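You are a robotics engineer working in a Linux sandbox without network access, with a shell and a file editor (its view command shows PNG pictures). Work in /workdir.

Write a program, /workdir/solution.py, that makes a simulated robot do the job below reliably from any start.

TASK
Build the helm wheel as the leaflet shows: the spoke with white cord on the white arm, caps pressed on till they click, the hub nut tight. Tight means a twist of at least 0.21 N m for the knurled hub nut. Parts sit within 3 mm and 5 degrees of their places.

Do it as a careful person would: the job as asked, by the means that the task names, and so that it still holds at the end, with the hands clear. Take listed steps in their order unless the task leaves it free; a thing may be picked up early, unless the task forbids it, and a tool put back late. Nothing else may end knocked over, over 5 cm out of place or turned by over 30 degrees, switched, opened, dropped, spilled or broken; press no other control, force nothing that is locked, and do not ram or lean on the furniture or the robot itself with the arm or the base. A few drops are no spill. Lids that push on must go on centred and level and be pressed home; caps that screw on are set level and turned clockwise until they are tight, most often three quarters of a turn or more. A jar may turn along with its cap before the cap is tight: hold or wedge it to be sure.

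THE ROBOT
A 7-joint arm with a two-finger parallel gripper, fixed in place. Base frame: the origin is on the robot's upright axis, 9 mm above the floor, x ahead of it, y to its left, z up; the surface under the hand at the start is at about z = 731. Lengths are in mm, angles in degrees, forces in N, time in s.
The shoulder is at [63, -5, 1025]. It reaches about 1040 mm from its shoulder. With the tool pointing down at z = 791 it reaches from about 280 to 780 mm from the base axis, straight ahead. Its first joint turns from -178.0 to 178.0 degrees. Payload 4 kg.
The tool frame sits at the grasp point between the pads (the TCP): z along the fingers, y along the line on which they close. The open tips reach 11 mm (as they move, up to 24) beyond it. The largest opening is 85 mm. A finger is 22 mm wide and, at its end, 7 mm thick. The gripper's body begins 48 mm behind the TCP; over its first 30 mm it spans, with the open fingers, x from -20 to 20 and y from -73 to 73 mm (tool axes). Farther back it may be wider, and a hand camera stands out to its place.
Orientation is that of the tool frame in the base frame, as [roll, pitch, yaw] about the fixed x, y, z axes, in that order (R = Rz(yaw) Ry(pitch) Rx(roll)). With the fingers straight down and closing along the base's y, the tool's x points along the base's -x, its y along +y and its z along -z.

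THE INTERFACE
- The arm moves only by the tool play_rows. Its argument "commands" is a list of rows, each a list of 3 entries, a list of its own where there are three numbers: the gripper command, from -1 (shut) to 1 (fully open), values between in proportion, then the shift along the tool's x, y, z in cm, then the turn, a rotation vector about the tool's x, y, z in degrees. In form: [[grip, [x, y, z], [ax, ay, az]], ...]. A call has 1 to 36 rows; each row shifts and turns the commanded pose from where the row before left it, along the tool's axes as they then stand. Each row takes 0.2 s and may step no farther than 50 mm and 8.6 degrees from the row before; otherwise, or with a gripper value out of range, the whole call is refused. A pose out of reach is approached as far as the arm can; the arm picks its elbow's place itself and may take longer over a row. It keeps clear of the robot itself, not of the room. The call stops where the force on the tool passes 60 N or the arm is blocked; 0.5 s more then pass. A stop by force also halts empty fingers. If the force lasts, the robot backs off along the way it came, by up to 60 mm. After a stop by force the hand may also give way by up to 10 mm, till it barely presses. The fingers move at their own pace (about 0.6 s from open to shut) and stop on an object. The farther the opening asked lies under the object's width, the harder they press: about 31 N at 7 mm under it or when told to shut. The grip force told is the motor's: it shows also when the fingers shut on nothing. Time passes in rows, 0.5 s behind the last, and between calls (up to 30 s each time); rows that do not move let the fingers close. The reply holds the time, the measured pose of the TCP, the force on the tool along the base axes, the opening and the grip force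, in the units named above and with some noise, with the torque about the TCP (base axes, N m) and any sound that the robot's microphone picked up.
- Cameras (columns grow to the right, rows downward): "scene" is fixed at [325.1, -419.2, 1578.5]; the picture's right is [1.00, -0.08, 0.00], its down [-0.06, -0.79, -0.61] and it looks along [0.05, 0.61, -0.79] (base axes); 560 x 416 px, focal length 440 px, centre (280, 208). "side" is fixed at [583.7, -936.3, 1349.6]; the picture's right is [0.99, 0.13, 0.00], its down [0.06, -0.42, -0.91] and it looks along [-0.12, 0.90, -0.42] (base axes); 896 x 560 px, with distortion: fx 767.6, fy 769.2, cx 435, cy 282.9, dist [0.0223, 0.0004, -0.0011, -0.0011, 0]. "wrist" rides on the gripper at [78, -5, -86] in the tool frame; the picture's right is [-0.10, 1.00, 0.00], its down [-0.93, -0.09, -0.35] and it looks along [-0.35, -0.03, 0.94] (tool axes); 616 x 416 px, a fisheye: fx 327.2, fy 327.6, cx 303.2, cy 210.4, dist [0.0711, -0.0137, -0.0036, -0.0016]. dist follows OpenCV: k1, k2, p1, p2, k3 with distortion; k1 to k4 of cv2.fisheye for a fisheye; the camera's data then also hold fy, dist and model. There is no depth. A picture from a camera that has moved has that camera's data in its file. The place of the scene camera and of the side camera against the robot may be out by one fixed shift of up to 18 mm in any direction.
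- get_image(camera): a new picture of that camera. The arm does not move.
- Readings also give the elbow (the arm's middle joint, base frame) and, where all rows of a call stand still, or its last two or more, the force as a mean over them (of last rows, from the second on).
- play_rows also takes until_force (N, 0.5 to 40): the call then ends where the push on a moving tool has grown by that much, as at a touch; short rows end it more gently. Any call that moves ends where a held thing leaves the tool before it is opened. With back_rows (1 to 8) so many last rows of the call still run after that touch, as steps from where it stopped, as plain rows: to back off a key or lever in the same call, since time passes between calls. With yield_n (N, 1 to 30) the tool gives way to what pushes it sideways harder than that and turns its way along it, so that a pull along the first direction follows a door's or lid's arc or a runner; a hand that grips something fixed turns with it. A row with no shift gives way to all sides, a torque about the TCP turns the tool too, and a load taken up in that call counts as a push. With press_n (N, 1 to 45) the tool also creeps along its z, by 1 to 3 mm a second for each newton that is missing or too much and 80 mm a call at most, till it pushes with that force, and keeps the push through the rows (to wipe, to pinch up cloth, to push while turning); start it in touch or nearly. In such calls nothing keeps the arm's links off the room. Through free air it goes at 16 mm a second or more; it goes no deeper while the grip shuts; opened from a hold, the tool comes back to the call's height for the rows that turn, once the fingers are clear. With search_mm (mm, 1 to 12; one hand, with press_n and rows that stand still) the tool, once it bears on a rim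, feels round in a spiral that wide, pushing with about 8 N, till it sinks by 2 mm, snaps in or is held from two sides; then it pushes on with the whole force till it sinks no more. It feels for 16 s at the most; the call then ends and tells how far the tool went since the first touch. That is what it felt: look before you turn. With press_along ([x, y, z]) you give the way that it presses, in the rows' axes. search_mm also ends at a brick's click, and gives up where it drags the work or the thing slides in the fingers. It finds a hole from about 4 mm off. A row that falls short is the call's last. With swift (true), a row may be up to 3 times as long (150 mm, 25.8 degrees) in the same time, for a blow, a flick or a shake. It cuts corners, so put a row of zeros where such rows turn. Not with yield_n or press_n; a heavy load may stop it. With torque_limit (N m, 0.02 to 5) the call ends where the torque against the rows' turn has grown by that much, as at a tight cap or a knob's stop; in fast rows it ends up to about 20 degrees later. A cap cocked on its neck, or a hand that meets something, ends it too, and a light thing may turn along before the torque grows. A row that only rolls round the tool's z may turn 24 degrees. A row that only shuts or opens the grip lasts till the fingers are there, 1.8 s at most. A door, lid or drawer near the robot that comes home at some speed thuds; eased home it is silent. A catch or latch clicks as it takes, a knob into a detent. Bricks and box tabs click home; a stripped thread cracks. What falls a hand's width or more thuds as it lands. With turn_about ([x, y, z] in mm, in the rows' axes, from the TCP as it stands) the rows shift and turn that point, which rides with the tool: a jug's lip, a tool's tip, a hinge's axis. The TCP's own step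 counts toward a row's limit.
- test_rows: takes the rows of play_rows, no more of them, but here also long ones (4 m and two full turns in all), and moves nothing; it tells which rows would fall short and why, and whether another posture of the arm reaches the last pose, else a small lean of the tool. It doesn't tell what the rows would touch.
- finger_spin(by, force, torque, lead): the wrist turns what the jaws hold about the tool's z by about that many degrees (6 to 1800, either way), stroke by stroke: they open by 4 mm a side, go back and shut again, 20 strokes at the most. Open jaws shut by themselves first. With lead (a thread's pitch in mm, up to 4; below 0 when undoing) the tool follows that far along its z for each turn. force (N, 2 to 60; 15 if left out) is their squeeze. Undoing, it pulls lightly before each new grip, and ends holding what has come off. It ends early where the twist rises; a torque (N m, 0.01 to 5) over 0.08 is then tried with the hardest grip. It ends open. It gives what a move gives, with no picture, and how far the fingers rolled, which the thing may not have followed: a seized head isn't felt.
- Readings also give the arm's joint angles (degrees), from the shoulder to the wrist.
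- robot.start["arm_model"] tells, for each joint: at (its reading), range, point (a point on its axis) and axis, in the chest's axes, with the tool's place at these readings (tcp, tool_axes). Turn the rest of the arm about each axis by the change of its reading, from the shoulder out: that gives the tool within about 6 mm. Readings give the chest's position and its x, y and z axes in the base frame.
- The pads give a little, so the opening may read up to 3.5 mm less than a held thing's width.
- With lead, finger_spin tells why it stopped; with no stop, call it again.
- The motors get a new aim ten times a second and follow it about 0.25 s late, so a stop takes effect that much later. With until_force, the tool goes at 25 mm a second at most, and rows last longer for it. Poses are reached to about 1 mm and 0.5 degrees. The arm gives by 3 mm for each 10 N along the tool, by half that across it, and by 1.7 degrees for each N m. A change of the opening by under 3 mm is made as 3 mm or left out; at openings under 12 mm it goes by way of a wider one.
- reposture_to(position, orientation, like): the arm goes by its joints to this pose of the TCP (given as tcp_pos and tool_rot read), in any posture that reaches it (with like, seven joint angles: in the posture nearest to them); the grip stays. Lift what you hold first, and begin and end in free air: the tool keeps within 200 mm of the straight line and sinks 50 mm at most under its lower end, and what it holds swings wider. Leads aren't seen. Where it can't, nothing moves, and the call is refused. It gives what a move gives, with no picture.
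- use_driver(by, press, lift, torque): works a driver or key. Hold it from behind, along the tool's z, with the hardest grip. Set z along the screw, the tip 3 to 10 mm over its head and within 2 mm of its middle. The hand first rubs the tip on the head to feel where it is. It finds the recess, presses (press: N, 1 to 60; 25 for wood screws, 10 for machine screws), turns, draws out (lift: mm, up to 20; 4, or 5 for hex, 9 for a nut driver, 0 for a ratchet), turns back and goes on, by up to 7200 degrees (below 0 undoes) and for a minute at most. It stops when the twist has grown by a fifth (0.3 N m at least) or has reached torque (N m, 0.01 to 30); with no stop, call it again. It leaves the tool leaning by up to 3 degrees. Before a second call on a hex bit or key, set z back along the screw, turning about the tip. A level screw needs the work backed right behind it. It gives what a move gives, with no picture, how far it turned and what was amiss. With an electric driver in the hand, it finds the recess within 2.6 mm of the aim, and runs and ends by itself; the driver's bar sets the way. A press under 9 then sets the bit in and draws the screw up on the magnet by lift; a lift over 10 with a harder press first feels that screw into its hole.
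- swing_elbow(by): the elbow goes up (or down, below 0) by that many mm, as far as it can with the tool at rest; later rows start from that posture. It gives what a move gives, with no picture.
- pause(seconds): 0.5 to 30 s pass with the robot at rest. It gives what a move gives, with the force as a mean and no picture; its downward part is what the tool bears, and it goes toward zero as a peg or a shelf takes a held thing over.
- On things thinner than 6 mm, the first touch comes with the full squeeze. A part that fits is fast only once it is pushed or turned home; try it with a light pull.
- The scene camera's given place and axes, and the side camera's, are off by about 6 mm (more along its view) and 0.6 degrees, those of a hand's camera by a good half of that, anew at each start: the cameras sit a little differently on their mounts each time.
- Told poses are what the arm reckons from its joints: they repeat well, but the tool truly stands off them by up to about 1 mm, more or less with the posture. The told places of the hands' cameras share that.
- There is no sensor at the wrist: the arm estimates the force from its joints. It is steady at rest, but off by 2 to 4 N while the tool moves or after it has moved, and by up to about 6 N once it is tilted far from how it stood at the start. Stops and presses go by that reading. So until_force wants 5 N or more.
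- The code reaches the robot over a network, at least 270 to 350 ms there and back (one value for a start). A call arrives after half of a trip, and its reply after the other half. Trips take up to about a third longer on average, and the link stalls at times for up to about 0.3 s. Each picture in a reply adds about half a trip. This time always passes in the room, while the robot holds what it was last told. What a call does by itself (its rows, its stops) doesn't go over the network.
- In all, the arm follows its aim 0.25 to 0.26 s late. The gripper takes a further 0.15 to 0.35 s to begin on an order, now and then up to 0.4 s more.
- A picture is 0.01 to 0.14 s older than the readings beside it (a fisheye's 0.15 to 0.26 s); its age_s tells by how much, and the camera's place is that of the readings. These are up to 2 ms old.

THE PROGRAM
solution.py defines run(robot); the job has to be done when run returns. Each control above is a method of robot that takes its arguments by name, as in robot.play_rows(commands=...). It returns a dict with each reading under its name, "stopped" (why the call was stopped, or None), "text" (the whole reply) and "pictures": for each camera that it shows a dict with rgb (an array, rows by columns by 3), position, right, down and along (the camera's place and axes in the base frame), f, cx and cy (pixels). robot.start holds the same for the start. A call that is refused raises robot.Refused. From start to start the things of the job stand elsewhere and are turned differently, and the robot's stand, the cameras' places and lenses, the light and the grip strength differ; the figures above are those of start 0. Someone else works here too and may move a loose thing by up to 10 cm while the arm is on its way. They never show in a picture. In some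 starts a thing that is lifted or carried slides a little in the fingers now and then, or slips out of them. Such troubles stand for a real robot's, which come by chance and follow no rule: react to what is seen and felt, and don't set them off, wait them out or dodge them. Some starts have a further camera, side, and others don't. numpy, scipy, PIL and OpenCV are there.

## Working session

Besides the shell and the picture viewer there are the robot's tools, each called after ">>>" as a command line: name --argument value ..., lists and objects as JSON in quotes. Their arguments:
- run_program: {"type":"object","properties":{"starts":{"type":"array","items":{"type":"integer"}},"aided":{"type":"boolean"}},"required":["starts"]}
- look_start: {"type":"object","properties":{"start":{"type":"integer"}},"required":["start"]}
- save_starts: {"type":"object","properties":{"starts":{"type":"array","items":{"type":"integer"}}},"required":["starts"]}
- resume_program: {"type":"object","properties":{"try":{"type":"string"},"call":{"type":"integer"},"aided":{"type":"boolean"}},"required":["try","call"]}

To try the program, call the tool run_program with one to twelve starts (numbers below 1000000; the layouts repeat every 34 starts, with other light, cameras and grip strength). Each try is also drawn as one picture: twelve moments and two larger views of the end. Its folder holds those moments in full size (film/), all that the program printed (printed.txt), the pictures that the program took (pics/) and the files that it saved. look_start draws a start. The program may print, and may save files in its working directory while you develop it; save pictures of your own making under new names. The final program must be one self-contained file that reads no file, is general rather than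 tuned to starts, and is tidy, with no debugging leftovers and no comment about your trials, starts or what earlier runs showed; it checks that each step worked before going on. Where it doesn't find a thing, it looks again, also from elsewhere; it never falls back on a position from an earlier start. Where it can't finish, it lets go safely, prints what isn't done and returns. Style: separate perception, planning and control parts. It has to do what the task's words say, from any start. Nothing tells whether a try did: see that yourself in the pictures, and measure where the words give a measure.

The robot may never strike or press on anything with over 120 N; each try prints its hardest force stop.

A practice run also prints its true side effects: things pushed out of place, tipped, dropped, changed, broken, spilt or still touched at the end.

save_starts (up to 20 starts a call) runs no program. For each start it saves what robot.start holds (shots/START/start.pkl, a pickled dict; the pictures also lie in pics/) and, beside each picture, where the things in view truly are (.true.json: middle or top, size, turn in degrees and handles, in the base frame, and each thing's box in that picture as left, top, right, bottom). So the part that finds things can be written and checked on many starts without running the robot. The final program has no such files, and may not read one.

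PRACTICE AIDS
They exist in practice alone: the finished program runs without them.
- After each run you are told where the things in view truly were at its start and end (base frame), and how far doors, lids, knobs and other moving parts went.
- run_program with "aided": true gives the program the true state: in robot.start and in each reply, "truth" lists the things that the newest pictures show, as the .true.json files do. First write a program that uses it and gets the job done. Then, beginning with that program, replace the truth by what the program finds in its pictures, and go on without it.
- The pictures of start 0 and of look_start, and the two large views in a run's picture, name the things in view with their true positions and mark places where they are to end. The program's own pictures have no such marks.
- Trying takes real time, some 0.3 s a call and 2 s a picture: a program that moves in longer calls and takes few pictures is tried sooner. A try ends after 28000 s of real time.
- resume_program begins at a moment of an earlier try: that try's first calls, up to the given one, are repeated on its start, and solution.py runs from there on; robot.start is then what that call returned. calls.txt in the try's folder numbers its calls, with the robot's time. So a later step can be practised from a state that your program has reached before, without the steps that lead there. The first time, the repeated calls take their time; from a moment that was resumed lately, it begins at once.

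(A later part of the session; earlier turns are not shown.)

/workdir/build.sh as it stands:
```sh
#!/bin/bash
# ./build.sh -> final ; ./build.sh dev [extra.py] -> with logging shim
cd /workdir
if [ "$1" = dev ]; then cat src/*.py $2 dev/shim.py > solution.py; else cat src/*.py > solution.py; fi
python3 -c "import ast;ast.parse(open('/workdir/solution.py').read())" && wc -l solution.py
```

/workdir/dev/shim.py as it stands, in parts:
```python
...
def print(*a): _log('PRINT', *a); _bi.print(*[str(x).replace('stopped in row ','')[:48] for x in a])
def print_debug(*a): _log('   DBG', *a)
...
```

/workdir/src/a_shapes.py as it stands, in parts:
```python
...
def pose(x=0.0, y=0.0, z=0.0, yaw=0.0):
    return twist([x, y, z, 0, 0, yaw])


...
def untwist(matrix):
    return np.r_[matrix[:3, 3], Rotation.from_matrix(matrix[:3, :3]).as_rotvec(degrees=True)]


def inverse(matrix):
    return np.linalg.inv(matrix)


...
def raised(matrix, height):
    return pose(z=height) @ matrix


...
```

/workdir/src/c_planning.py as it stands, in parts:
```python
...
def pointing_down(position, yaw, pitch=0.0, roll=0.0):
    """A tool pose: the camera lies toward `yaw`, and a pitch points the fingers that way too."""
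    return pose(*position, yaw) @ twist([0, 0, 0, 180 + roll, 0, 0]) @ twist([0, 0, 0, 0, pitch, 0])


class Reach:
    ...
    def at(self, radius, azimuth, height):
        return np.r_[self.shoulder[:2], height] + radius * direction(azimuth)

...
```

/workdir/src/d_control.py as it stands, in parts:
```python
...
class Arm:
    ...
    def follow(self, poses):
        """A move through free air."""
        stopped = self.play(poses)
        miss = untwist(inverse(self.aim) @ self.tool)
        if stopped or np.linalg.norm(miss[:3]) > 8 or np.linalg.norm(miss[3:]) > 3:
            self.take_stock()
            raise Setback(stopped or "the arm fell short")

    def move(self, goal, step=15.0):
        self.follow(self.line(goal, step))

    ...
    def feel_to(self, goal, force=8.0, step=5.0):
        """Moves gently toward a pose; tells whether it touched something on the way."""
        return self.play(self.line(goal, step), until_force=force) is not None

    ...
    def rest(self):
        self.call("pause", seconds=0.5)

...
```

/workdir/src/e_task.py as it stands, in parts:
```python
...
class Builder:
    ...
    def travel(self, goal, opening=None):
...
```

```bash
cd /workdir && cat > dev/stat.py <<'E'
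import re,glob,sys,numpy as np
np.set_printoptions(precision=2,suppress=True,linewidth=170)
H={};S={};snap={};W=[];K={}
for f in sorted(glob.glob(f'/workdir/runs/{sys.argv[1]}*/out.txt')):
    ctx=None;kind=None;n=0;fits=[]
    for l in open(f):
        m=re.match(r'== (\w+) ?(.*)',l)
        if m:
            ctx=m[1]
            if ctx=='seat': kind=[k for k in('spoke','rim','cap','plate','nut') if k in m[2]][0]; name=m[2]; n=0
        m=re.match(r'   fit (\w+) pic (\d+) q ([\d.]+) n (\d+) \[(.*)\]',l)
        if m:
            v=[float(m[3]),int(m[4])]+[float(x) for x in m[5].split()]; fits.append((int(m[2]),v))
            if ctx=='sits_on': S.setdefault(m[1],[]).append(v)
            if ctx=='seat' and m[1] in('wheel','frame'): W.append(v); K.setdefault(kind,[]).append(fits[-3][1]+[fits[-2][1][0]-fits[-3][1][0]])
        if 'DBG height' in l:
            v=[float(x) for x in l.split('[')[1].split(']')[0].split()]; n+=1; H.setdefault(kind,[]).append(v)
            if n>1 or v[2]>{'cap':3.5,'nut':12.8}.get(kind,2): print('MISS',f[14:-8],name,n,v,'pic',fits[-1][0])
        if 'heard' in l: k=(ctx,re.search(r'heard: (\w+)',l)[1]); snap[k]=snap.get(k,0)+1
        if '-> False' in l: print('NOT SEEN',f[14:-8],name,fits[-1])
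P=lambda a:' | '.join('%.2f %.2f %.2f'%tuple(np.percentile(c,[0,50,100])) for c in np.array(a).T if abs(c).max()>0.05)
for k in H: print('height',k,len(H[k]),P(H[k]))
for k in S: print('sits',k,P(S[k]))
for k in K: print('held',k,P(K[k]))
print('wheel',P(W)); print(snap)
E
python3 dev/stat.py 010
```

```text
MISS 010_start0 rim piece 2 (848s) 1 [-0.25, 0.72, 17.44] pic 74
MISS 010_start0 rim piece 2 (848s) 2 [-0.05, -0.31, -0.64] pic 75
MISS 010_start0 rim piece 5 (977s) 1 [-0.08, 0.38, 17.69] pic 81
MISS 010_start0 rim piece 5 (977s) 2 [-1.17, 0.28, -1.1] pic 82
MISS 010_start1 spoke 5 (524s) 1 [-0.4, 0.22, 25.38] pic 47
MISS 010_start1 spoke 5 (524s) 2 [-0.7, -0.98, 1.35] pic 48
MISS 010_start1 rim piece 3 (879s) 1 [1.08, 0.4, 13.86] pic 74
MISS 010_start1 rim piece 3 (879s) 2 [0.82, 0.29, 0.09] pic 75
NOT SEEN 010_start1 rim piece 3 (879s) (76, [0.97, 158, 1.7, -0.6, -2.87, -1.66, -1.78, -0.29])
MISS 010_start1 rim piece 2 (939s) 1 [-0.26, 1.08, 17.82] pic 78
MISS 010_start1 rim piece 2 (939s) 2 [1.04, -2.29, -2.56] pic 79
MISS 010_start1 rim piece 5 (1115s) 1 [-0.56, 1.49, 16.96] pic 88
MISS 010_start1 rim piece 5 (1115s) 2 [-1.37, 3.97, 10.62] pic 89
MISS 010_start1 rim piece 5 (1115s) 3 [1.09, -0.84, -1.33] pic 90
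MISS 010_start14 rim piece 6 (686s) 1 [-0.55, 1.25, 17.65] pic 48
MISS 010_start14 rim piece 6 (686s) 2 [0.27, 1.14, -0.27] pic 49
NOT SEEN 010_start14 cap 4 (1342s) (82, [0.93, 55, 0.25, -1.5, -6.78, 0.0, 0.0, 0.0])
MISS 010_start21 rim piece 2 (704s) 1 [0.2, 0.5, 13.99] pic 55
MISS 010_start21 rim piece 2 (704s) 2 [0.08, 0.23, -1.47] pic 56
MISS 010_start21 rim piece 6 (759s) 1 [-0.3, 1.27, 17.58] pic 59
MISS 010_start21 rim piece 6 (759s) 2 [0.1, 0.9, -0.08] pic 60
MISS 010_start21 rim piece 1 (812s) 1 [0.39, 0.16, 19.15] pic 63
MISS 010_start21 rim piece 1 (812s) 2 [-0.75, 0.97, -0.39] pic 64
NOT SEEN 010_start21 rim piece 1 (812s) (65, [0.94, 146, -1.29, -0.9, -2.93, -1.88, 2.14, -0.3])
MISS 010_start21 rim piece 4 (880s) 1 [0.03, 0.41, 19.02] pic 67
MISS 010_start21 rim piece 4 (880s) 2 [0.22, 0.14, 0.05] pic 68
MISS 010_start22 rim piece 4 (591s) 1 [0.92, 0.32, 17.65] pic 45
MISS 010_start22 rim piece 4 (591s) 2 [1.87, -0.71, -2.27] pic 46
MISS 010_start22 rim piece 6 (740s) 1 [-0.24, -0.63, 18.4] pic 49
MISS 010_start22 rim piece 6 (740s) 2 [0.76, -0.19, -0.15] pic 50
MISS 010_start22 rim piece 5 (805s) 1 [-0.33, 0.07, 18.2] pic 53
MISS 010_start22 rim piece 5 (805s) 2 [0.2, 0.03, -0.48] pic 54
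MISS 010_start22 rim piece 3 (873s) 1 [0.61, -0.06, 18.09] pic 57
MISS 010_start22 rim piece 3 (873s) 2 [-0.93, 2.54, -0.31] pic 58
NOT SEEN 010_start3 rim piece 1 (668s) (59, [0.93, 144, -2.23, -0.25, 3.12, -0.3, 1.41, -0.16])
MISS 010_start3 rim piece 5 (752s) 1 [0.22, 0.59, 17.56] pic 64
MISS 010_start3 rim piece 5 (752s) 2 [0.31, 0.55, 0.19] pic 65
MISS 010_start3 rim piece 6 (820s) 1 [0.95, 0.21, 15.88] pic 68
MISS 010_start3 rim piece 6 (820s) 2 [-9.2, -4.46, -0.87] pic 69
NOT SEEN 010_start3 rim piece 6 (820s) (70, [0.2, 164, 0.79, 0.68, -2.63, -0.22, 0.38, -0.15])
MISS 010_start3 rim piece 3 (1082s) 1 [0.17, 0.55, 18.77] pic 86
MISS 010_start3 rim piece 3 (1082s) 2 [0.48, 0.29, -0.18] pic 87
MISS 010_start3 rim piece 2 (1161s) 1 [-0.68, 0.39, 17.52] pic 90
MISS 010_start3 rim piece 2 (1161s) 2 [-0.11, 1.09, 1.7] pic 91
MISS 010_start4 rim piece 6 (847s) 1 [0.6, 0.16, 17.96] pic 64
MISS 010_start4 rim piece 6 (847s) 2 [0.01, -0.37, -0.68] pic 65
MISS 010_start4 rim piece 5 (922s) 1 [0.15, 1.08, 18.77] pic 68
MISS 010_start4 rim piece 5 (922s) 2 [0.04, 0.3, -0.64] pic 69
height spoke 49 -0.86 0.03 1.25 | -0.98 0.17 1.02 | -1.61 0.05 25.38
height rim 69 -9.20 0.08 1.87 | -4.46 0.30 3.97 | -2.56 0.05 19.15
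height cap 43 -0.55 0.28 0.82 | -0.60 0.27 0.94 | 0.50 1.18 2.03
height plate 6 0.02 0.22 0.65 | -0.38 -0.06 0.99 | -0.30 -0.10 0.01
height nut 6 -0.42 0.13 1.11 | -0.36 0.07 1.22 | 10.50 10.65 11.67
sits spoke 0.79 0.92 0.96 | 191.00 205.00 240.00 | -1.72 -0.37 0.54 | -0.70 0.28 1.61 | -1.21 0.39 1.26 | -2.11 0.07 1.85 | -0.66 0.39 1.48 | -0.45 0.04 0.45
sits rim 0.20 0.94 0.98 | 143.00 166.00 171.00 | -3.03 0.18 1.70 | -0.95 -0.23 0.68 | -2.93 0.30 3.12 | -1.88 -0.05 1.68 | -2.01 -0.10 2.14 | -0.63 0.03 1.19
sits cap 0.49 0.81 1.00 | 55.00 85.00 105.00 | -1.13 0.35 1.53 | -1.50 0.02 1.05 | -6.78 -0.95 1.62
sits plate 0.80 0.81 0.87 | 148.00 185.00 197.00 | -0.55 -0.19 0.17 | -0.15 0.00 0.55 | 0.18 0.29 1.03
sits nut 0.75 0.86 0.91 | 131.00 133.50 137.00 | -0.71 -0.42 0.89 | -0.78 0.36 1.78 | -2.28 0.33 0.77
held spoke 0.62 0.83 0.94 | 122.00 179.00 206.00 | -3.07 -0.24 2.26 | -0.34 0.14 0.77 | -0.80 -0.09 0.56 | -0.11 0.02 0.19
held rim 0.54 0.84 0.97 | 105.00 164.00 181.00 | -2.97 -0.07 2.58 | -0.85 0.04 0.89 | -2.08 -0.01 1.19 | -0.13 0.02 0.36
held cap 0.84 0.95 1.00 | 35.00 39.00 53.00 | -1.07 0.33 1.70 | -0.80 -0.19 0.19 | -0.04 0.01 0.09
held plate 0.73 0.76 0.79 | 145.00 185.00 198.00 | -0.77 -0.01 1.20 | -0.32 -0.12 0.17
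held nut 0.72 0.76 0.81 | 101.00 111.50 122.00 | -1.54 -0.67 0.38 | -0.41 -0.24 0.15 | 0.02 0.09 0.14
wheel 0.47 0.86 0.97 | 196.00 1079.00 2727.00 | -1.26 0.01 2.63 | -2.78 0.03 1.02 | -2.07 -0.49 1.57 | -0.29 -0.03 0.23 | -0.26 0.01 0.20 | -0.71 0.00 0.64
{('press_cap', 'snap'): 42}
```

```bash
cd /workdir && cat > dev/x2.py <<'E'

def run(robot):
    b=Builder(robot); arm=b.arm
    def rec(tag,base):
        a=arm.tool; arm.rest()
        R=pose(yaw=-az)[:3,:3]
        print_debug(tag,'aim',R@(arm.aim-base)[:3,3],'err',R@(arm.tool-arm.aim)[:3,3],'rot',untwist(inverse(arm.aim)@arm.tool)[3:],'pre',R@(a-arm.tool)[:3,3])
    for r,az in ((560,30),(340,40)):
        base=pointing_down(b.reach.at(r,az,1000),az)
        base[2,3]=860 if r<400 else 900
        b.travel(base); rec('start',base)
        for ax in (0,1):
            for sg in (1,-1):
                for k in range(8):
                    d=[0,0,0]; d[ax]=.3*sg; arm.move(arm.aim@pose(*d)); rec('step%d'%ax,base)
        for ax in (0,1):
            for o in (0,0,.3,.6,.9,1.2,.9,.6,.3,0):
                d=[0,0,0]; d[ax]=o; g=base@pose(*d)
                arm.follow([raised(g,6),raised(g,6),raised(g,3),g]); rec('updown%d'%ax,base)
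        for o in (0,0,.3,.6,.9,1.2,.9,.6,.3,0):
            g=base@pose(o,o)
            arm.follow([g@pose(3,3,-6,1.5),g@pose(3,3,-6,1.5),raised(g,4),raised(g,2),g]); rec('swoop',base)
        for k in range(4): arm.feel_to(raised(arm.aim,-4),step=2.5); rec('down',base)
        arm.move(raised(arm.aim,60))
E
./build.sh dev dev/x2.py
```

```text
1771 solution.py
```

>>> run_program --starts '[21]' --aided true

```text
start 21: the program ran to its end; ended at 375 s after 271 calls; force stops 0; side effects: none; picture: runs/011_start21/film.png
truly, at the start (base frame, mm): wheel frame middle [392.0, 474.0, 774.0], turned -131.0 degrees; king spoke middle [795.0, 426.0, 757.0], turned 136.0 degrees; spoke middle [220.0, 788.0, 757.0], turned -179.0 degrees; spoke middle [194.0, 511.0, 757.0], turned 36.0 degrees; spoke middle [2.0, 577.0, 757.0], turned -39.0 degrees; spoke middle [56.0, 662.0, 757.0], turned -29.0 degrees; spoke middle [81.0, 747.0, 757.0], turned 141.0 degrees; rim piece middle [414.0, 166.0, 757.0], turned 39.0 degrees; rim piece middle [530.0, 68.0, 757.0], turned 32.0 degrees; rim piece middle [783.0, -16.0, 757.0], turned -143.0 degrees; rim piece middle [620.0, 197.0, 757.0], turned -29.0 degrees; rim piece middle [629.0, 291.0, 757.0], turned -14.0 degrees; rim piece middle [49.0, 407.0, 757.0], turned 142.0 degrees; hub plate middle [795.0, 192.0, 755.0], turned 156.0 degrees; pin cap middle [281.0, 203.0, 754.0], turned -44.0 degrees; pin cap middle [588.0, 134.0, 754.0], turned -107.0 degrees
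truly, at the end (base frame, mm): wheel frame middle [392.0, 474.0, 774.0], turned -131.0 degrees; king spoke middle [795.0, 426.0, 757.0], turned 136.0 degrees; spoke middle [220.0, 788.0, 757.0], turned -179.0 degrees; spoke middle [194.0, 511.0, 757.0], turned 36.0 degrees; spoke middle [2.0, 577.0, 757.0], turned -39.0 degrees; spoke middle [56.0, 662.0, 757.0], turned -29.0 degrees; spoke middle [81.0, 747.0, 757.0], turned 141.0 degrees; rim piece middle [414.0, 166.0, 757.0], turned 39.0 degrees; rim piece middle [530.0, 68.0, 757.0], turned 32.0 degrees; rim piece middle [783.0, -16.0, 757.0], turned -143.0 degrees; rim piece middle [620.0, 197.0, 757.0], turned -29.0 degrees; rim piece middle [629.0, 291.0, 757.0], turned -14.0 degrees; rim piece middle [49.0, 407.0, 757.0], turned 142.0 degrees; hub plate middle [795.0, 192.0, 755.0], turned 156.0 degrees; pin cap middle [281.0, 203.0, 754.0], turned -44.0 degrees; pin cap middle [588.0, 134.0, 754.0], turned -107.0 degrees
```

```bash
cd /workdir && grep DBG runs/011_start21/out.txt | sed -E 's/ +/ /g; s/ DBG //; s/ pre.*//; s/\[ /[/g; s/ \]/]/g' | awk '{print}' | head -68
```

```text
start aim [-0.02 0.01 -0.] err [-0.28 -0.18 -0.2] rot [-0.2 -0.2 -0.2]
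step0 aim [0.28 0.01 -0.] err [0.29 -0.68 -0.3] rot [-0.2 -0.2 -0.2]
step0 aim [0.58 0.01 -0.] err [-0.1 -0.63 -0.3] rot [-0.2 -0.2 -0.2]
step0 aim [0.88 0.01 -0.] err [0.27 0.14 -0.2] rot [-0.2 -0.2 -0.2]
step0 aim [1.18 0.01 -0.] err [-0.03 0.14 -0.2] rot [-0.2 -0.2 -0.2]
step0 aim [1.48 0.01 -0.] err [0.4 -0.4 -0.3] rot [-0.2 -0.2 -0.2]
step0 aim [1.78 0.01 -0.] err [0.1 -0.4 -0.3] rot [-0.2 -0.2 -0.2]
step0 aim [2.08 0.01 -0.] err [-0.2 -0.4 -0.3] rot [-0.2 -0.2 -0.2]
step0 aim [2.38 0.01 -0.] err [-0.5 -0.4 -0.3] rot [-0.2 -0.2 -0.2]
step0 aim [2.08 0.01 -0.] err [-0.2 -0.4 -0.3] rot [-0.2 -0.2 -0.2]
step0 aim [1.78 0.01 -0.] err [0.1 -0.4 -0.3] rot [-0.2 -0.2 -0.2]
step0 aim [1.48 0.01 -0.] err [0.4 -0.4 -0.3] rot [-0.2 -0.2 -0.2]
step0 aim [1.18 0.01 -0.] err [0.7 -0.4 -0.3] rot [-0.2 -0.2 -0.2]
step0 aim [0.88 0.01 -0.] err [0.15 0.32 -0.4] rot [-0.2 -0.2 -0.2]
step0 aim [0.58 0.01 -0.] err [0.45 0.32 -0.3] rot [-0.2 -0.2 -0.2]
step0 aim [0.28 0.01 -0.] err [0.29 -0.68 -0.3] rot [-0.2 -0.2 -0.2]
step0 aim [-0.02 0.01 -0.] err [0.59 -0.68 -0.3] rot [-0.2 -0.2 -0.2]
step1 aim [-0.02 -0.29 -0.] err [0.59 -0.38 -0.2] rot [-0.2 -0.2 -0.2]
step1 aim [-0.02 -0.59 -0.] err [0.59 -0.08 -0.2] rot [-0.2 -0.2 -0.2]
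step1 aim [-0.02 -0.89 -0.] err [0.59 0.22 -0.2] rot [-0.2 -0.2 -0.2]
step1 aim [-0.02 -1.19 -0.] err [-0.14 -0.33 -0.4] rot [-0.2 -0.2 -0.2]
step1 aim [-0.02 -1.49 -0.] err [-0.14 -0.03 -0.4] rot [-0.2 -0.2 -0.2]
step1 aim [-0.02 -1.79 -0.] err [-0.14 0.27 -0.3] rot [-0.2 -0.2 -0.2]
step1 aim [-0.02 -2.09 -0.] err [0.28 -0.71 -0.2] rot [-0.2 -0.2 -0.2]
step1 aim [-0.02 -2.39 -0.] err [0.28 -0.41 -0.1] rot [-0.2 -0.2 -0.2]
step1 aim [-0.02 -2.09 -0.] err [0.28 -0.71 -0.1] rot [-0.2 -0.2 -0.2]
step1 aim [-0.02 -1.79 -0.] err [0.64 -0.18 -0.2] rot [-0.2 -0.2 -0.2]
step1 aim [-0.02 -1.49 -0.] err [0. 0. -0.2] rot [-0.2 -0.2 -0.2]
step1 aim [-0.02 -1.19 -0.] err [0. -0.3 -0.2] rot [-0.2 -0.2 -0.2]
step1 aim [-0.02 -0.89 -0.] err [0. -0.6 -0.2] rot [-0.2 -0.2 -0.2]
step1 aim [-0.02 -0.59 -0.] err [0.46 0.11 -0.2] rot [-0.2 -0.2 -0.2]
step1 aim [-0.02 -0.29 -0.] err [0.46 -0.19 -0.2] rot [-0.2 -0.2 -0.2]
step1 aim [-0.02 0.01 -0.] err [0.46 -0.49 -0.2] rot [-0.2 -0.2 -0.2]
updown0 aim [-0.02 0.01 -0.] err [0.09 0.07 -0.3] rot [-0.2 -0.2 -0.2]
updown0 aim [-0.02 0.01 -0.] err [0.37 0.14 -0.3] rot [-0.2 -0.2 -0.2]
updown0 aim [0.28 0.01 -0.] err [-0.06 0.33 -0.3] rot [-0.2 -0.2 -0.2]
updown0 aim [0.58 0.01 -0.] err [0.2 -0.11 -0.5] rot [-0.2 -0.2 -0.2]
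updown0 aim [0.88 0.01 -0.] err [0.09 0.01 -0.3] rot [-0.2 -0.2 -0.2]
updown0 aim [1.18 0.01 -0.] err [0.18 -0.1 -0.3] rot [-0.2 -0.2 -0.2]
updown0 aim [0.88 0.01 -0.] err [0.17 -0.04 -0.5] rot [-0.2 -0.2 -0.2]
updown0 aim [0.58 0.01 -0.] err [0.66 0.09 -0.3] rot [-0.2 -0.2 -0.2]
updown0 aim [0.28 0.01 -0.] err [0.29 0.13 -0.3] rot [-0.2 -0.2 -0.2]
updown0 aim [-0.02 0.01 -0.] err [0.42 0.23 -0.3] rot [-0.2 -0.2 -0.2]
updown1 aim [-0.02 0.01 -0.] err [0.23 0.1 0.] rot [-0.2 -0.2 -0.2]
updown1 aim [-0.02 0.01 -0.] err [0.04 -0.02 0.1] rot [-0.2 -0.2 -0.2]
updown1 aim [-0.02 -0.29 -0.] err [0.6 -0.16 -0.2] rot [-0.2 -0.2 -0.2]
updown1 aim [-0.02 -0.59 -0.] err [0.35 -0.29 -0.5] rot [-0.2 -0.2 -0.2]
updown1 aim [-0.02 -0.89 -0.] err [0.18 0.11 0.] rot [-0.2 -0.2 -0.2]
updown1 aim [-0.02 -1.19 -0.] err [-0.07 -0.02 -0.4] rot [-0.2 -0.2 -0.2]
updown1 aim [-0.02 -0.89 -0.] err [0.16 -0.11 -0.1] rot [-0.2 -0.2 -0.2]
updown1 aim [-0.02 -0.59 -0.] err [-0.01 -0.31 0.2] rot [-0.2 -0.2 -0.2]
updown1 aim [-0.02 -0.29 -0.] err [-0.08 -0.34 0.1] rot [-0.2 -0.2 -0.2]
updown1 aim [-0.02 0.01 -0.] err [0.54 0.04 -0.4] rot [-0.2 -0.2 -0.2]
swoop aim [-0.04 -0.01 -0.] err [0.33 -0.15 0.] rot [-0.1 -0.2 0.1]
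swoop aim [0.03 -0.04 -0.] err [0.3 -0.04 -0.1] rot [-0.1 -0.1 -0.1]
swoop aim [0.31 -0.26 -0.] err [0.54 -0.12 -0.1] rot [-0.1 -0. 0.3]
swoop aim [0.59 -0.58 -0.] err [0.13 0.16 0.2] rot [-0.1 -0.1 -0.]
swoop aim [0.87 -0.9 -0.] err [0.16 -0.39 0.] rot [0. -0.1 0.3]
swoop aim [1.24 -1.22 -0.] err [0.36 -0.06 -0.1] rot [-0. 0. -0.2]
swoop aim [0.92 -0.94 -0.] err [0.29 -0.22 -0.1] rot [-0. 0. 0.]
swoop aim [0.6 -0.56 -0.] err [0.33 -0.09 0.] rot [0. 0.1 -0.1]
swoop aim [0.28 -0.28 -0.] err [0.32 0.05 -0.1] rot [-0. 0.1 0.1]
swoop aim [-0.05 0. -0.] err [0.78 -0.19 0.1] rot [0.1 0.2 -0.1]
down aim [-0.05 0. -4.] err [0.69 -0.14 -0.2] rot [0.1 0.2 -0.1]
down aim [-0.05 0. -8.] err [0.23 -0.34 -0.1] rot [0. 0.2 -0.1]
down aim [-0.05 0. -12.] err [0.33 -0.17 0.] rot [0. 0.2 -0.1]
down aim [-0.05 0. -16.] err [0.54 -0.4 -0.1] rot [0.1 0.2 -0.1]
start aim [0. 0.05 -0.] err [-0.28 -0.14 -0.2] rot [-0.1 0.1 0.2]
```

```bash
cd /workdir && ls . src dev && wc -l src/* && cat build.sh && cat src/a_shapes.py src/b1_view.py
```

```text
.:
build.sh
data
dev
old
pics
runs
shots
solution.py
src
start0
tmp

dev:
base.py
ctx.sh
e1.py
e2.py
e3.py
lg.sh
lib.py
log_e1.pkl
shim.py
show.py
stat.py
sub.py
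t_box.py
t_cal.py
t_dim.py
t_map.py
t_parts.py
t_parts2.py
t_pin.py
t_plan.py
t_res.py
t_start.py
t_survey.py
x1.py
x2.py
xarm.py

src:
a_shapes.py
b1_view.py
b2_survey.py
b3_close.py
c_planning.py
d_control.py
e_task.py
  315 src/a_shapes.py
  207 src/b1_view.py
  155 src/b2_survey.py
   99 src/b3_close.py
  442 src/c_planning.py
  117 src/d_control.py
  340 src/e_task.py
 1675 total
#!/bin/bash
# ./build.sh -> final ; ./build.sh dev [extra.py] -> with logging shim
cd /workdir
if [ "$1" = dev ]; then cat src/*.py $2 dev/shim.py > solution.py; else cat src/*.py > solution.py; fi
python3 -c "import ast;ast.parse(open('/workdir/solution.py').read())" && wc -l solution.py
"""Builds the helm wheel: king spoke, spokes, rim pieces, pin caps, hub plate, hub nut.

Lengths are in mm and angles in degrees. A pose is a 4 x 4 matrix in the base frame.
The file has five parts: shapes, perception, planning, control and the job itself.
"""
from dataclasses import dataclass, replace
from itertools import groupby, product

import cv2
import numpy as np
from scipy import ndimage
from scipy.optimize import least_squares
from scipy.spatial import cKDTree
from scipy.spatial.transform import Rotation


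# ======================================================================================
# Shapes: poses, and what the things of the kit look like
# ======================================================================================

def pose(x=0.0, y=0.0, z=0.0, yaw=0.0):
    return twist([x, y, z, 0, 0, yaw])


def twist(six):
    """The pose with this shift and this rotation vector."""
    out = np.eye(4)
    out[:3, :3] = Rotation.from_rotvec(six[3:], degrees=True).as_matrix()
    out[:3, 3] = six[:3]
    return out


def untwist(matrix):
    return np.r_[matrix[:3, 3], Rotation.from_matrix(matrix[:3, :3]).as_rotvec(degrees=True)]


def inverse(matrix):
    return np.linalg.inv(matrix)


def apply(matrix, points):
    return np.asarray(points, float) @ matrix[:3, :3].T + matrix[:3, 3]


def raised(matrix, height):
    return pose(z=height) @ matrix


def heading(vector):
    return float(np.degrees(np.arctan2(vector[1], vector[0])))


def yaw_of(matrix):
    return heading(matrix[:2, 0])


def wrap(angle):
    return (angle + 180.0) % 360.0 - 180.0


def direction(angle):
    angle = np.radians(angle)
    return np.stack([np.cos(angle), np.sin(angle), np.zeros_like(angle)], -1)


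def unit(vectors):
    return vectors / np.maximum(np.linalg.norm(vectors, axis=-1, keepdims=True), 1e-9)


UP = np.array([0.0, 0.0, 1.0])

BASE_THICK = 4.0            # the flat part of the wheel frame
WOOD_THICK = 20.0
PIN_CIRCLE = 121.0
INNER_PIN_CIRCLE = 35.0
PIN_TOP = 22.0
OUTER_PIN_TOP = 30.0        # the pins that take the caps
STUD_TOP = 54.0
HOLE_MOUTH = 3.9
RIM_HOLE_ANGLE = 16.0
RIM_END_GAP = 11.8          # from the middle of a spoke to the end of a rim piece
NECK = [(-70, 6.5), (-67, 8.8), (-63, 6.7), (-51.5, 9.7), (-42, 8.9), (-34, 7.6), (-26, 6.6),
        (-20, 9), (-17, 6.5)]
HANDLE = [(17, 6.5), (20, 9), (26, 6.6), (36, 7.4), (48, 8.8), (59, 9.7), (66, 9.4), (72, 8.2),
          (76, 6.0), (78.7, 3.2), (79.6, 0)]
CORD = (31.0, 55.0)         # where the white cord lies along the king spoke
CAP_PROFILE = [(0, 7.9), (9.7, 7.9), (11.4, 7.1), (13, 5), (13.8, 2.5), (14, 0)]
NUT_PROFILE = [(0, 15.7), (14, 15.7), (14.5, 13.5), (18, 12.3), (22, 9), (25, 4.5), (26, 0)]
PLATE_PROFILE = [(0, 45), (2, 45), (5, 14), (16, 14)]
WOODEN = ("spoke", "rim")
SHEET_WIDTH, SHEET_HEIGHT, SHEET_LEAN, STAND_DEPTH = 420.0, 297.0, 32.0, 185.0


class Shape:
    """A rigid thing in its own axes, z up from its foot.

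    `edges` samples its sharp edges (point, normals of the two faces), `skin` its round
    faces (point, normal), and `inside` tells which points lie within it.
    """

    def __init__(self, inside=lambda points: False, top=0.0):
        self.inside, self.top = inside, top
        self.edges, self.skin = np.zeros((0, 3, 3)), np.zeros((0, 2, 3))

    @property
    def points(self):
        return np.concatenate([self.edges[:, 0], self.skin[:, 0]])

    def add_edge(self, points, first, second):
        new = np.stack(np.broadcast_arrays(points, first, second), 1)
        self.edges = np.concatenate([self.edges, new])

    def add_wall(self, points, normals, low, high):
        """The upper and, unless `low` is None, the lower edge of an upright wall."""
        self.add_edge(points + high * UP, normals, UP)
        if low is not None:
            self.add_edge(points + low * UP, normals, -UP)

    def add_arc(self, centre, radius, low, high, span=(0, 360), hollow=False, step=2.0):
        count = max(int(np.radians(span[1] - span[0]) * radius / step), 4)
        out = direction(span[0] + (np.arange(count) + 0.5) / count * (span[1] - span[0]))
        self.add_wall(np.r_[centre, 0] + radius * out, -out if hollow else out, low, high)

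    def add_side(self, start, end, low, high, step=2.0):
        """A straight wall that has the material on its left."""
        start, end = np.r_[start[:2], 0.0], np.r_[end[:2], 0.0]
        count = max(int(np.linalg.norm(end - start) / step), 2)
        points = start + np.outer((np.arange(count) + 0.5) / count, end - start)
        self.add_wall(points, np.cross(unit(end - start), UP), low, high)

    def add_turned(self, profile, place=np.eye(4), step=1.5):
        """A turned face, given as (height, radius) along the z of `place`."""
        out = direction(np.arange(0, 360, 6.0))
        for first, second in zip(np.array(profile[:-1], float), np.array(profile[1:], float)):
            rise, growth = unit(second - first)
            count = max(round(np.linalg.norm(second - first) / step), 1)
            for share in (np.arange(count) + 0.5) / count:
                height, radius = first + share * (second - first)
                points = apply(place, radius * out + height * UP)
                normals = (rise * out - growth * UP) @ place[:3, :3].T
                self.skin = np.concatenate([self.skin, np.stack([points, normals], 1)])

    def joined(self, other, place):
        """This shape with another one set on it."""
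        back, mine = inverse(place), self.inside
        both = Shape(lambda p: mine(p) | other.inside(apply(back, p)),
                     max(self.top, apply(place, other.points)[:, 2].max()))
        for name in ("edges", "skin"):
            moved = getattr(other, name) @ place[:3, :3].T
            moved[:, 0] += place[:3, 3]
            setattr(both, name, np.concatenate([getattr(self, name), moved]))
        return both


def within(values, low, high):
    return (values > low) & (values < high)


def radius_at(profile, height):
    return np.interp(height, *zip(*profile), left=0, right=0)


def spoke_shape():
    """Origin under the outer hole, x toward the handle."""
    blocks = [(-98, -70), (-17, 17)]

    def inside(p):
        x, y, z = p[..., 0], p[..., 1], p[..., 2] - WOOD_THICK / 2
        square = (abs(y) < 10) & (abs(z) < 10) & (within(x, *blocks[0]) | within(x, *blocks[1]))
        return square | (np.hypot(y, z) < radius_at(NECK + HANDLE, x))

    shape = Shape(inside, WOOD_THICK)
    for start, end in blocks:
        corners = [(start, -10), (end, -10), (end, 10), (start, 10)]
        for k in range(4):
            shape.add_side(corners[k - 1], corners[k], 0, WOOD_THICK)
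    for x in (0, INNER_PIN_CIRCLE - PIN_CIRCLE):
        shape.add_arc((x, 0), HOLE_MOUTH, None, WOOD_THICK, hollow=True)
    for profile in (NECK[1:-1], HANDLE[1:]):
        shape.add_turned(profile, twist([0, 0, WOOD_THICK / 2, 0, 90, 0]), step=2.5)
    return shape


def rim_shape():
    """Origin under the middle of the arc, y toward its outer side."""
    inner, outer, centre = 106.8, 135.9, np.array([0, -PIN_CIRCLE])

    def inside(p):
        x, y = abs(p[..., 0]), p[..., 1] + PIN_CIRCLE
        return (within(np.hypot(x, y), inner, outer) & within(p[..., 2], 0, WOOD_THICK)
                & (0.5 * y - 0.866 * x > RIM_END_GAP))

    shape, ends = Shape(inside, WOOD_THICK), {}
    for radius in (inner, outer):
        half = 30 - np.degrees(np.arcsin(RIM_END_GAP / radius))
        span = (90 - half, 90 + half)
        shape.add_arc(centre, radius, 0, WOOD_THICK, span, hollow=radius == inner)
        ends[radius] = centre + radius * direction(np.array(span))[:, :2]
    shape.add_side(ends[inner][0], ends[outer][0], 0, WOOD_THICK, step=1.2)
    shape.add_side(ends[outer][1], ends[inner][1], 0, WOOD_THICK, step=1.2)
    for angle in (90 - RIM_HOLE_ANGLE, 90 + RIM_HOLE_ANGLE):
        shape.add_arc(centre + PIN_CIRCLE * direction(angle)[:2], HOLE_MOUTH, None, WOOD_THICK,
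                      hollow=True)
    return shape


def turned_solid(profile):
    return Shape(lambda p: np.hypot(p[..., 0], p[..., 1]) < radius_at(profile, p[..., 2]),
                 profile[-1][0])


def domed_shape(profile, bore):
    shape, out = turned_solid(profile), direction(np.arange(0, 360, 8.0))
    shape.add_turned(profile, step=1.0)
    shape.add_edge(profile[0][1] * out, out, -UP)
    shape.add_edge(bore * out[::2], -out[::2], -UP)
    slopes = unit(np.diff(profile, axis=0))
    for (height, radius), below, above in zip(profile[1:], slopes, slopes[1:]):
        shape.add_edge(radius * out + height * UP, below[0] * out - below[1] * UP,
                       above[0] * out - above[1] * UP)
    return shape


def plate_shape():
    shape = turned_solid(PLATE_PROFILE)
    (_, _), (brim, radius), (_, _), (top, boss) = PLATE_PROFILE
    shape.add_arc((0, 0), radius, 0, brim)
    shape.add_arc((0, 0), boss, None, top)
    shape.add_arc((0, 0), 6.7, None, top, hollow=True)
    return shape


def frame_shape():
    """Origin under the stud, x along the white arm."""
    hub, inner, outer, boss = 45.8, 108.7, 132.6, 16.0
    deck = BASE_THICK + WOOD_THICK

    def inside(p):
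        x, y, z = p[..., 0], p[..., 1], p[..., 2]
        radius = np.hypot(x, y)
        aside = radius * np.sin((np.arctan2(y, x) + np.pi / 6) % (np.pi / 3) - np.pi / 6)
        flat = (radius < hub) | (radius > inner) | (abs(aside) < 7) | ((abs(y) < 13) & (x > 0))
        return (z > 0) & ((flat & (radius < outer) & (z < BASE_THICK))
                          | ((radius < boss) & (z < deck)) | ((radius < 6) & (z < STUD_TOP)))

    shape = Shape(inside, STUD_TOP)
    shape.add_arc((0, 0), outer, 0, BASE_THICK, step=3)
    for angle in range(0, 360, 60):
        arm, half = pose(yaw=angle), 13 if angle == 0 else 7
        shape.add_arc((0, 0), inner, 0, BASE_THICK, (angle + 8, angle + 52), hollow=True, step=3)
        shape.add_arc((0, 0), hub, 0, BASE_THICK, (angle + 17, angle + 43))
        shape.add_side(*apply(arm, [(48, -half, 0), (107, -half, 0)]), 0, BASE_THICK, step=3)
        shape.add_side(*apply(arm, [(107, half, 0), (48, half, 0)]), 0, BASE_THICK, step=3)
    return shape


def leaflet_shape():
    """Origin in the middle of the sheet's lower edge; the sheet leans toward y."""
    rise = np.array([0, np.sin(np.radians(SHEET_LEAN)), np.cos(np.radians(SHEET_LEAN))])
    across, half = np.array([1.0, 0, 0]), SHEET_WIDTH / 2
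    face = np.cross(across, rise)

    def inside(p):
        return ((abs(p[..., 0]) < half) & (p @ face < 0) & (p[..., 1] < STAND_DEPTH)
                & within(p[..., 2], 0, SHEET_HEIGHT * rise[2]))

    shape = Shape(inside, SHEET_HEIGHT * rise[2])
    level = np.outer(np.arange(3 - half, half, 6), across)
    sloping = np.outer(np.arange(3, SHEET_HEIGHT, 6), rise)
    for points, out in ((level, -rise), (level + SHEET_HEIGHT * rise, rise),
                        (sloping - half * across, -across), (sloping + half * across, across)):
        shape.add_edge(points, face, out)
    return shape


SHAPES = {"spoke": spoke_shape(), "rim": rim_shape(), "cap": domed_shape(CAP_PROFILE, 3.3),
          "nut": domed_shape(NUT_PROFILE, 6.3), "plate": plate_shape(), "frame": frame_shape(),
          "leaflet": leaflet_shape()}


def hull_points(kind):
    """Points on a thing's edges and its top, for keeping clear of it."""
    shape, spacing = SHAPES[kind], {"frame": 8, "leaflet": 14}.get(kind, 5)
    low, high = shape.points.min(0), shape.points.max(0)
    columns = np.stack(np.meshgrid(*(np.arange(low[k] + 1, high[k], spacing) for k in (0, 1)),
                                   np.linspace(shape.top - 0.2, 0.2, 40)), -1).reshape(-1, 40, 3)
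    solid = shape.inside(columns)
    points = np.r_[shape.points, columns[solid.any(1), solid.argmax(1)[solid.any(1)]]]
    points = points[np.unique(np.rint(points / spacing), axis=0, return_index=True)[1]]
    if kind == "frame":
        arms = np.arange(0, 360, 60.0)
        pins = ((PIN_CIRCLE, 0, OUTER_PIN_TOP), (PIN_CIRCLE, 30 - RIM_HOLE_ANGLE, PIN_TOP), (6, 0, STUD_TOP),
                (PIN_CIRCLE, 30 + RIM_HOLE_ANGLE, PIN_TOP), (INNER_PIN_CIRCLE, 0, PIN_TOP))
        points = np.concatenate([points] + [radius * direction(arms + turn) + top * UP
                                            for radius, turn, top in pins])
    return points


HULLS = {kind: hull_points(kind) for kind in SHAPES}


@dataclass(eq=False)
class Part:
    kind: str
    place: np.ndarray
    score: float = 1.0      # how sure the sighting is
    king: bool = False

    @property
    def hull(self):
        return apply(self.place, HULLS[self.kind])

    @property
    def tipped(self):
        return self.place[2, 2] < 0.7


# ======================================================================================
# Perception
# ======================================================================================

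def fingertip(gap):
    """How far the finger tips reach beyond the TCP at this opening."""
    return float(np.interp(gap, [0, 15, 30, 45, 60, 75, 85], [24.3, 24, 23, 21.2, 18.4, 14.5, 11]))


def told_pose(picture):
    """The pose of a picture's camera as the robot tells it: x right, y down, z along."""
    left, _, right = np.linalg.svd(np.c_[picture["right"], picture["down"], picture["along"]])
    out = np.eye(4)
    out[:3, :3], out[:3, 3] = left @ right, picture["position"]
    return out


class Mount:
    """Where the hand camera sits on the tool: as told, and as found by calibration."""

    def __init__(self, told):
        self.told, self.true = told, told


class View:
    """A picture; for the hand camera with its mount and the opening of the fingers."""

    def __init__(self, picture, mount=Mount(np.eye(4)), gap=None):
        self.rgb, self.mount, self.gap = np.asarray(picture["rgb"]), mount, gap
        self.tool = told_pose(picture) @ inverse(mount.told)
        self.focal = np.array([picture["f"], picture.get("fy", picture["f"])])
        self.centre = np.array([picture["cx"], picture["cy"]])
        self.fisheye = picture.get("model") == "fisheye"
        self.dist = np.array(picture.get("dist", np.zeros(5)), float)

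    @property
    def camera(self):
        return self.tool @ self.mount.true

    @property
    def eye(self):
        return self.camera[:3, 3]

    def project(self, points):
        x, y, z = np.moveaxis(apply(inverse(self.camera), points), -1, 0)
        if self.fisheye:
            off_axis = np.maximum(np.hypot(x, y), 1e-9)
            angle = np.minimum(np.arctan2(off_axis, z), 1.4)
            scale = angle * np.polyval(np.r_[self.dist[::-1], 1], angle ** 2) / off_axis
            x, y = x * scale, y * scale
        else:
            k1, k2, p1, p2, k3 = self.dist
            x, y = x / np.maximum(z, 1), y / np.maximum(z, 1)
            r2 = np.minimum(x * x + y * y, 3)
            scale = np.polyval([k3, k2, k1, 1], r2)
            x, y = (x * scale + 2 * p1 * x * y + p2 * (r2 + 2 * x * x),
                    y * scale + 2 * p2 * x * y + p1 * (r2 + 2 * y * y))
        return np.stack([x, y], -1) * self.focal + self.centre

    def colours(self, pixels):
        """The colours at a two-dimensional array of pixels."""
        return cv2.remap(self.rgb.astype(np.float32), pixels.astype(np.float32), None,
                         cv2.INTER_LINEAR, borderMode=cv2.BORDER_REPLICATE)

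    def shows(self, points):
        """Which points are in the picture and not behind the fingers."""
        pixels = self.project(points)
        rows, columns = self.rgb.shape[:2]
        shown = within(pixels[..., 0], 4, columns - 5) & within(pixels[..., 1], 4, rows - 5)
        shown &= np.linalg.norm((pixels - self.centre) / self.focal, axis=-1) < 1.05
        if self.gap is None:
            return shown
        eye = self.mount.true[:3, 3]
        rays = apply(inverse(self.tool), points[shown]) - eye
        rays[abs(rays) < 1e-6] = 1e-6
        half, tip = self.gap / 2, fingertip(self.gap)
        boxes = [((-12, half - 0.7, tip - 39), (12, half + 9, tip + 1)),
                 ((-9, half, tip - 50), (9, half + 12, tip - 14)),
                 ((-21, half - 1.5, tip - 62), (21, half + 20, tip - 37)),
                 ((-21, 0.85 * half, -90), (21, half + 40, tip - 50))]
        free = np.ones(len(rays), bool)
        for box in boxes:
            for side in (1, -1):
                hits = (np.array(box) * (1, side, 1) - eye)[:, None] / rays
                enter, leave = hits.min(0).max(-1), hits.max(0).min(-1)
                free &= (enter > leave) | (enter > 1)
        shown[shown] = free
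        return shown


def hidden_by(shape, place, points, eye):
    """Which points lie behind a thing, seen from the eye."""
    back = inverse(place)
    points, eye = apply(back, points), apply(back, eye)
    rays = unit(eye - points)
    climb = np.maximum(rays[:, 2], 0.25)
    first = np.maximum(-points[:, 2] / climb, 0) + 2.5
    last = np.maximum((shape.top - points[:, 2]) / climb, first)
    steps = first + np.linspace(0, 1, 24)[:, None] ** 1.5 * (last - first)
    return shape.inside(points + steps[..., None] * rays).any(0)


def outline(shape, place, view, screens=()):
    """Points on the edges that a view shows of a thing, and the edges' directions."""
    eye = apply(inverse(place), view.eye)
    points, first, second = shape.edges.swapaxes(0, 1)
    rays = unit(eye - points)
    facing = np.stack([(first * rays).sum(1), (second * rays).sum(1)])
    sharp = (first * second).sum(1) < 0.3
    keep = (facing.max(0) > 0) & ((facing.min(0) <= 0) | (sharp & (facing.min(0) > 0.15)))
    skin, normals = shape.skin.swapaxes(0, 1)
    rays = unit(eye - skin)
    grazing = within((normals * rays).sum(1), -0.03, 0.06)
    points = np.concatenate([points[keep], skin[grazing]])
    along = unit(np.concatenate([np.cross(first, second)[keep], np.cross(normals, rays)[grazing]]))
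    keep = view.shows(apply(place, points))
    for screen in [(shape, place), *screens]:
        keep[keep] = ~hidden_by(*screen, apply(place, points[keep]), view.eye)
    return points[keep], along[keep]


class EdgeScan:
    """How strong an edge the pictures show across each point of a thing's outline."""

    STEP = 0.5      # pixels between samples
    FAINT = 0.03    # relative change of colour per pixel that counts as an edge

    def __init__(self, shape, place, views, screens, reach):
        self.offsets = np.arange(-reach, reach + 0.01, self.STEP)
        strengths, slopes = [np.zeros((0, len(self.offsets)))], [np.zeros((0, 6))]
        for view in views:
            points, along = outline(shape, place, view, screens)
            if len(points) == 0:
                continue
            pixels = view.project(apply(place, points))
            along = unit(view.project(apply(place, points + 0.1 * along)) - pixels)
            across = along[:, ::-1] * (1, -1)
            lines = pixels[:, None] + self.offsets[:, None] * across[:, None]
            colours = sum(view.colours(lines + k * along[:, None]) for k in (-1.2, 0, 1.2)) / 3
            strengths.append(self.edge_strength(colours))
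            moved = [view.project(apply(place @ twist(0.01 * axis), points)) for axis in np.eye(6)]
            slopes.append(((np.array(moved) - pixels) * across).sum(-1).T / 0.01)
        self.strength, self.slope = np.concatenate(strengths), np.concatenate(slopes)

    def edge_strength(self, colours):
        change = ndimage.gaussian_filter1d(colours, 0.7 / self.STEP, 1, order=1, mode="nearest")
        level = ndimage.gaussian_filter1d(colours, 5 / self.STEP, 1, mode="nearest") + 15
        red, green, blue = np.moveaxis(change / level / self.STEP, -1, 0)
        return np.sqrt(((red + green + blue) / 3) ** 2 + 2 * (red - green) ** 2 + (green - blue) ** 2)

    def best_of(self, moves):
        """The move (a twist) that lays most of the outline on edges."""
        worth = self.strength / (self.strength + 2 * self.FAINT)
        worth = ndimage.gaussian_filter1d(worth, 0.8 / self.STEP, 1)
        index = np.rint((moves @ self.slope.T - self.offsets[0]) / self.STEP).astype(int)
        score = worth[np.arange(len(worth)), np.clip(index, 0, len(self.offsets) - 1)].sum(1)
        return moves[score.argmax()]

    def misses(self, move, tolerance):
        """How far, in pixels, the nearest clear edge lies from each point after a move."""
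        left, middle, right = self.strength[:, :-2], self.strength[:, 1:-1], self.strength[:, 2:]
        peak = (middle >= left) & (middle > right) & (middle > self.FAINT)
        shift = 0.5 * (left - right) / np.minimum(left - 2 * middle + right, -1e-9)
        miss = self.offsets[1:-1] + self.STEP * shift * peak - (self.slope @ move)[:, None]
        worth = peak * middle * np.exp(-0.5 * (miss / tolerance) ** 2)
        best = np.arange(len(miss)), worth.argmax(1)
        return np.where(peak[best], miss[best], 99.0)


@dataclass
class Fit:
    place: np.ndarray
    quality: float      # the share of the outline that lies on edges
    count: int          # how many points of the outline were in view


def move_grid(spans):
    axes = [np.linspace(-span, span, 2 * int(np.ceil(min(span / 0.7, 7))) + 1) for span in spans]
    return np.stack(np.meshgrid(*axes), -1).reshape(-1, 6)


def fit_shape(shape, guess, views, leeway, search=None, screens=()):
    """Lays a thing's outline on the edges in the views.

    `leeway` tells how far off the guess may be along and about the thing's own axes,
    `search` how widely to look for it first, `screens` what else hides it.
    """
    place, stiffness = guess, np.diag(1 / np.maximum(leeway, 1e-3) ** 2)
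    if search is not None:
        scan = EdgeScan(shape, place, views, screens, 30)
        if len(scan.slope):
            place = place @ twist(scan.best_of(move_grid(search)))
    for tolerances in ((3, 2.5, 2, 1.5), (1.5, 1.2, 1, 1)):
        scan, move = EdgeScan(shape, place, views, screens, 9), np.zeros(6)
        if len(scan.slope) < 10:
            return Fit(guess, 0.0, 0)
        drift = untwist(inverse(guess) @ place)
        for tolerance in tolerances:
            miss = scan.misses(move, tolerance)
            weight = 0.5 * np.clip(1 - (miss / (2 * tolerance)) ** 2, 0, 1) ** 2
            pull = scan.slope.T * weight
            move += np.linalg.solve(pull @ scan.slope + stiffness,
                                    pull @ miss - stiffness @ (drift + move))
        place = place @ twist(move)
    return Fit(place, float(np.mean(abs(scan.misses(move, 1)) < 1.2)), len(scan.slope))
```

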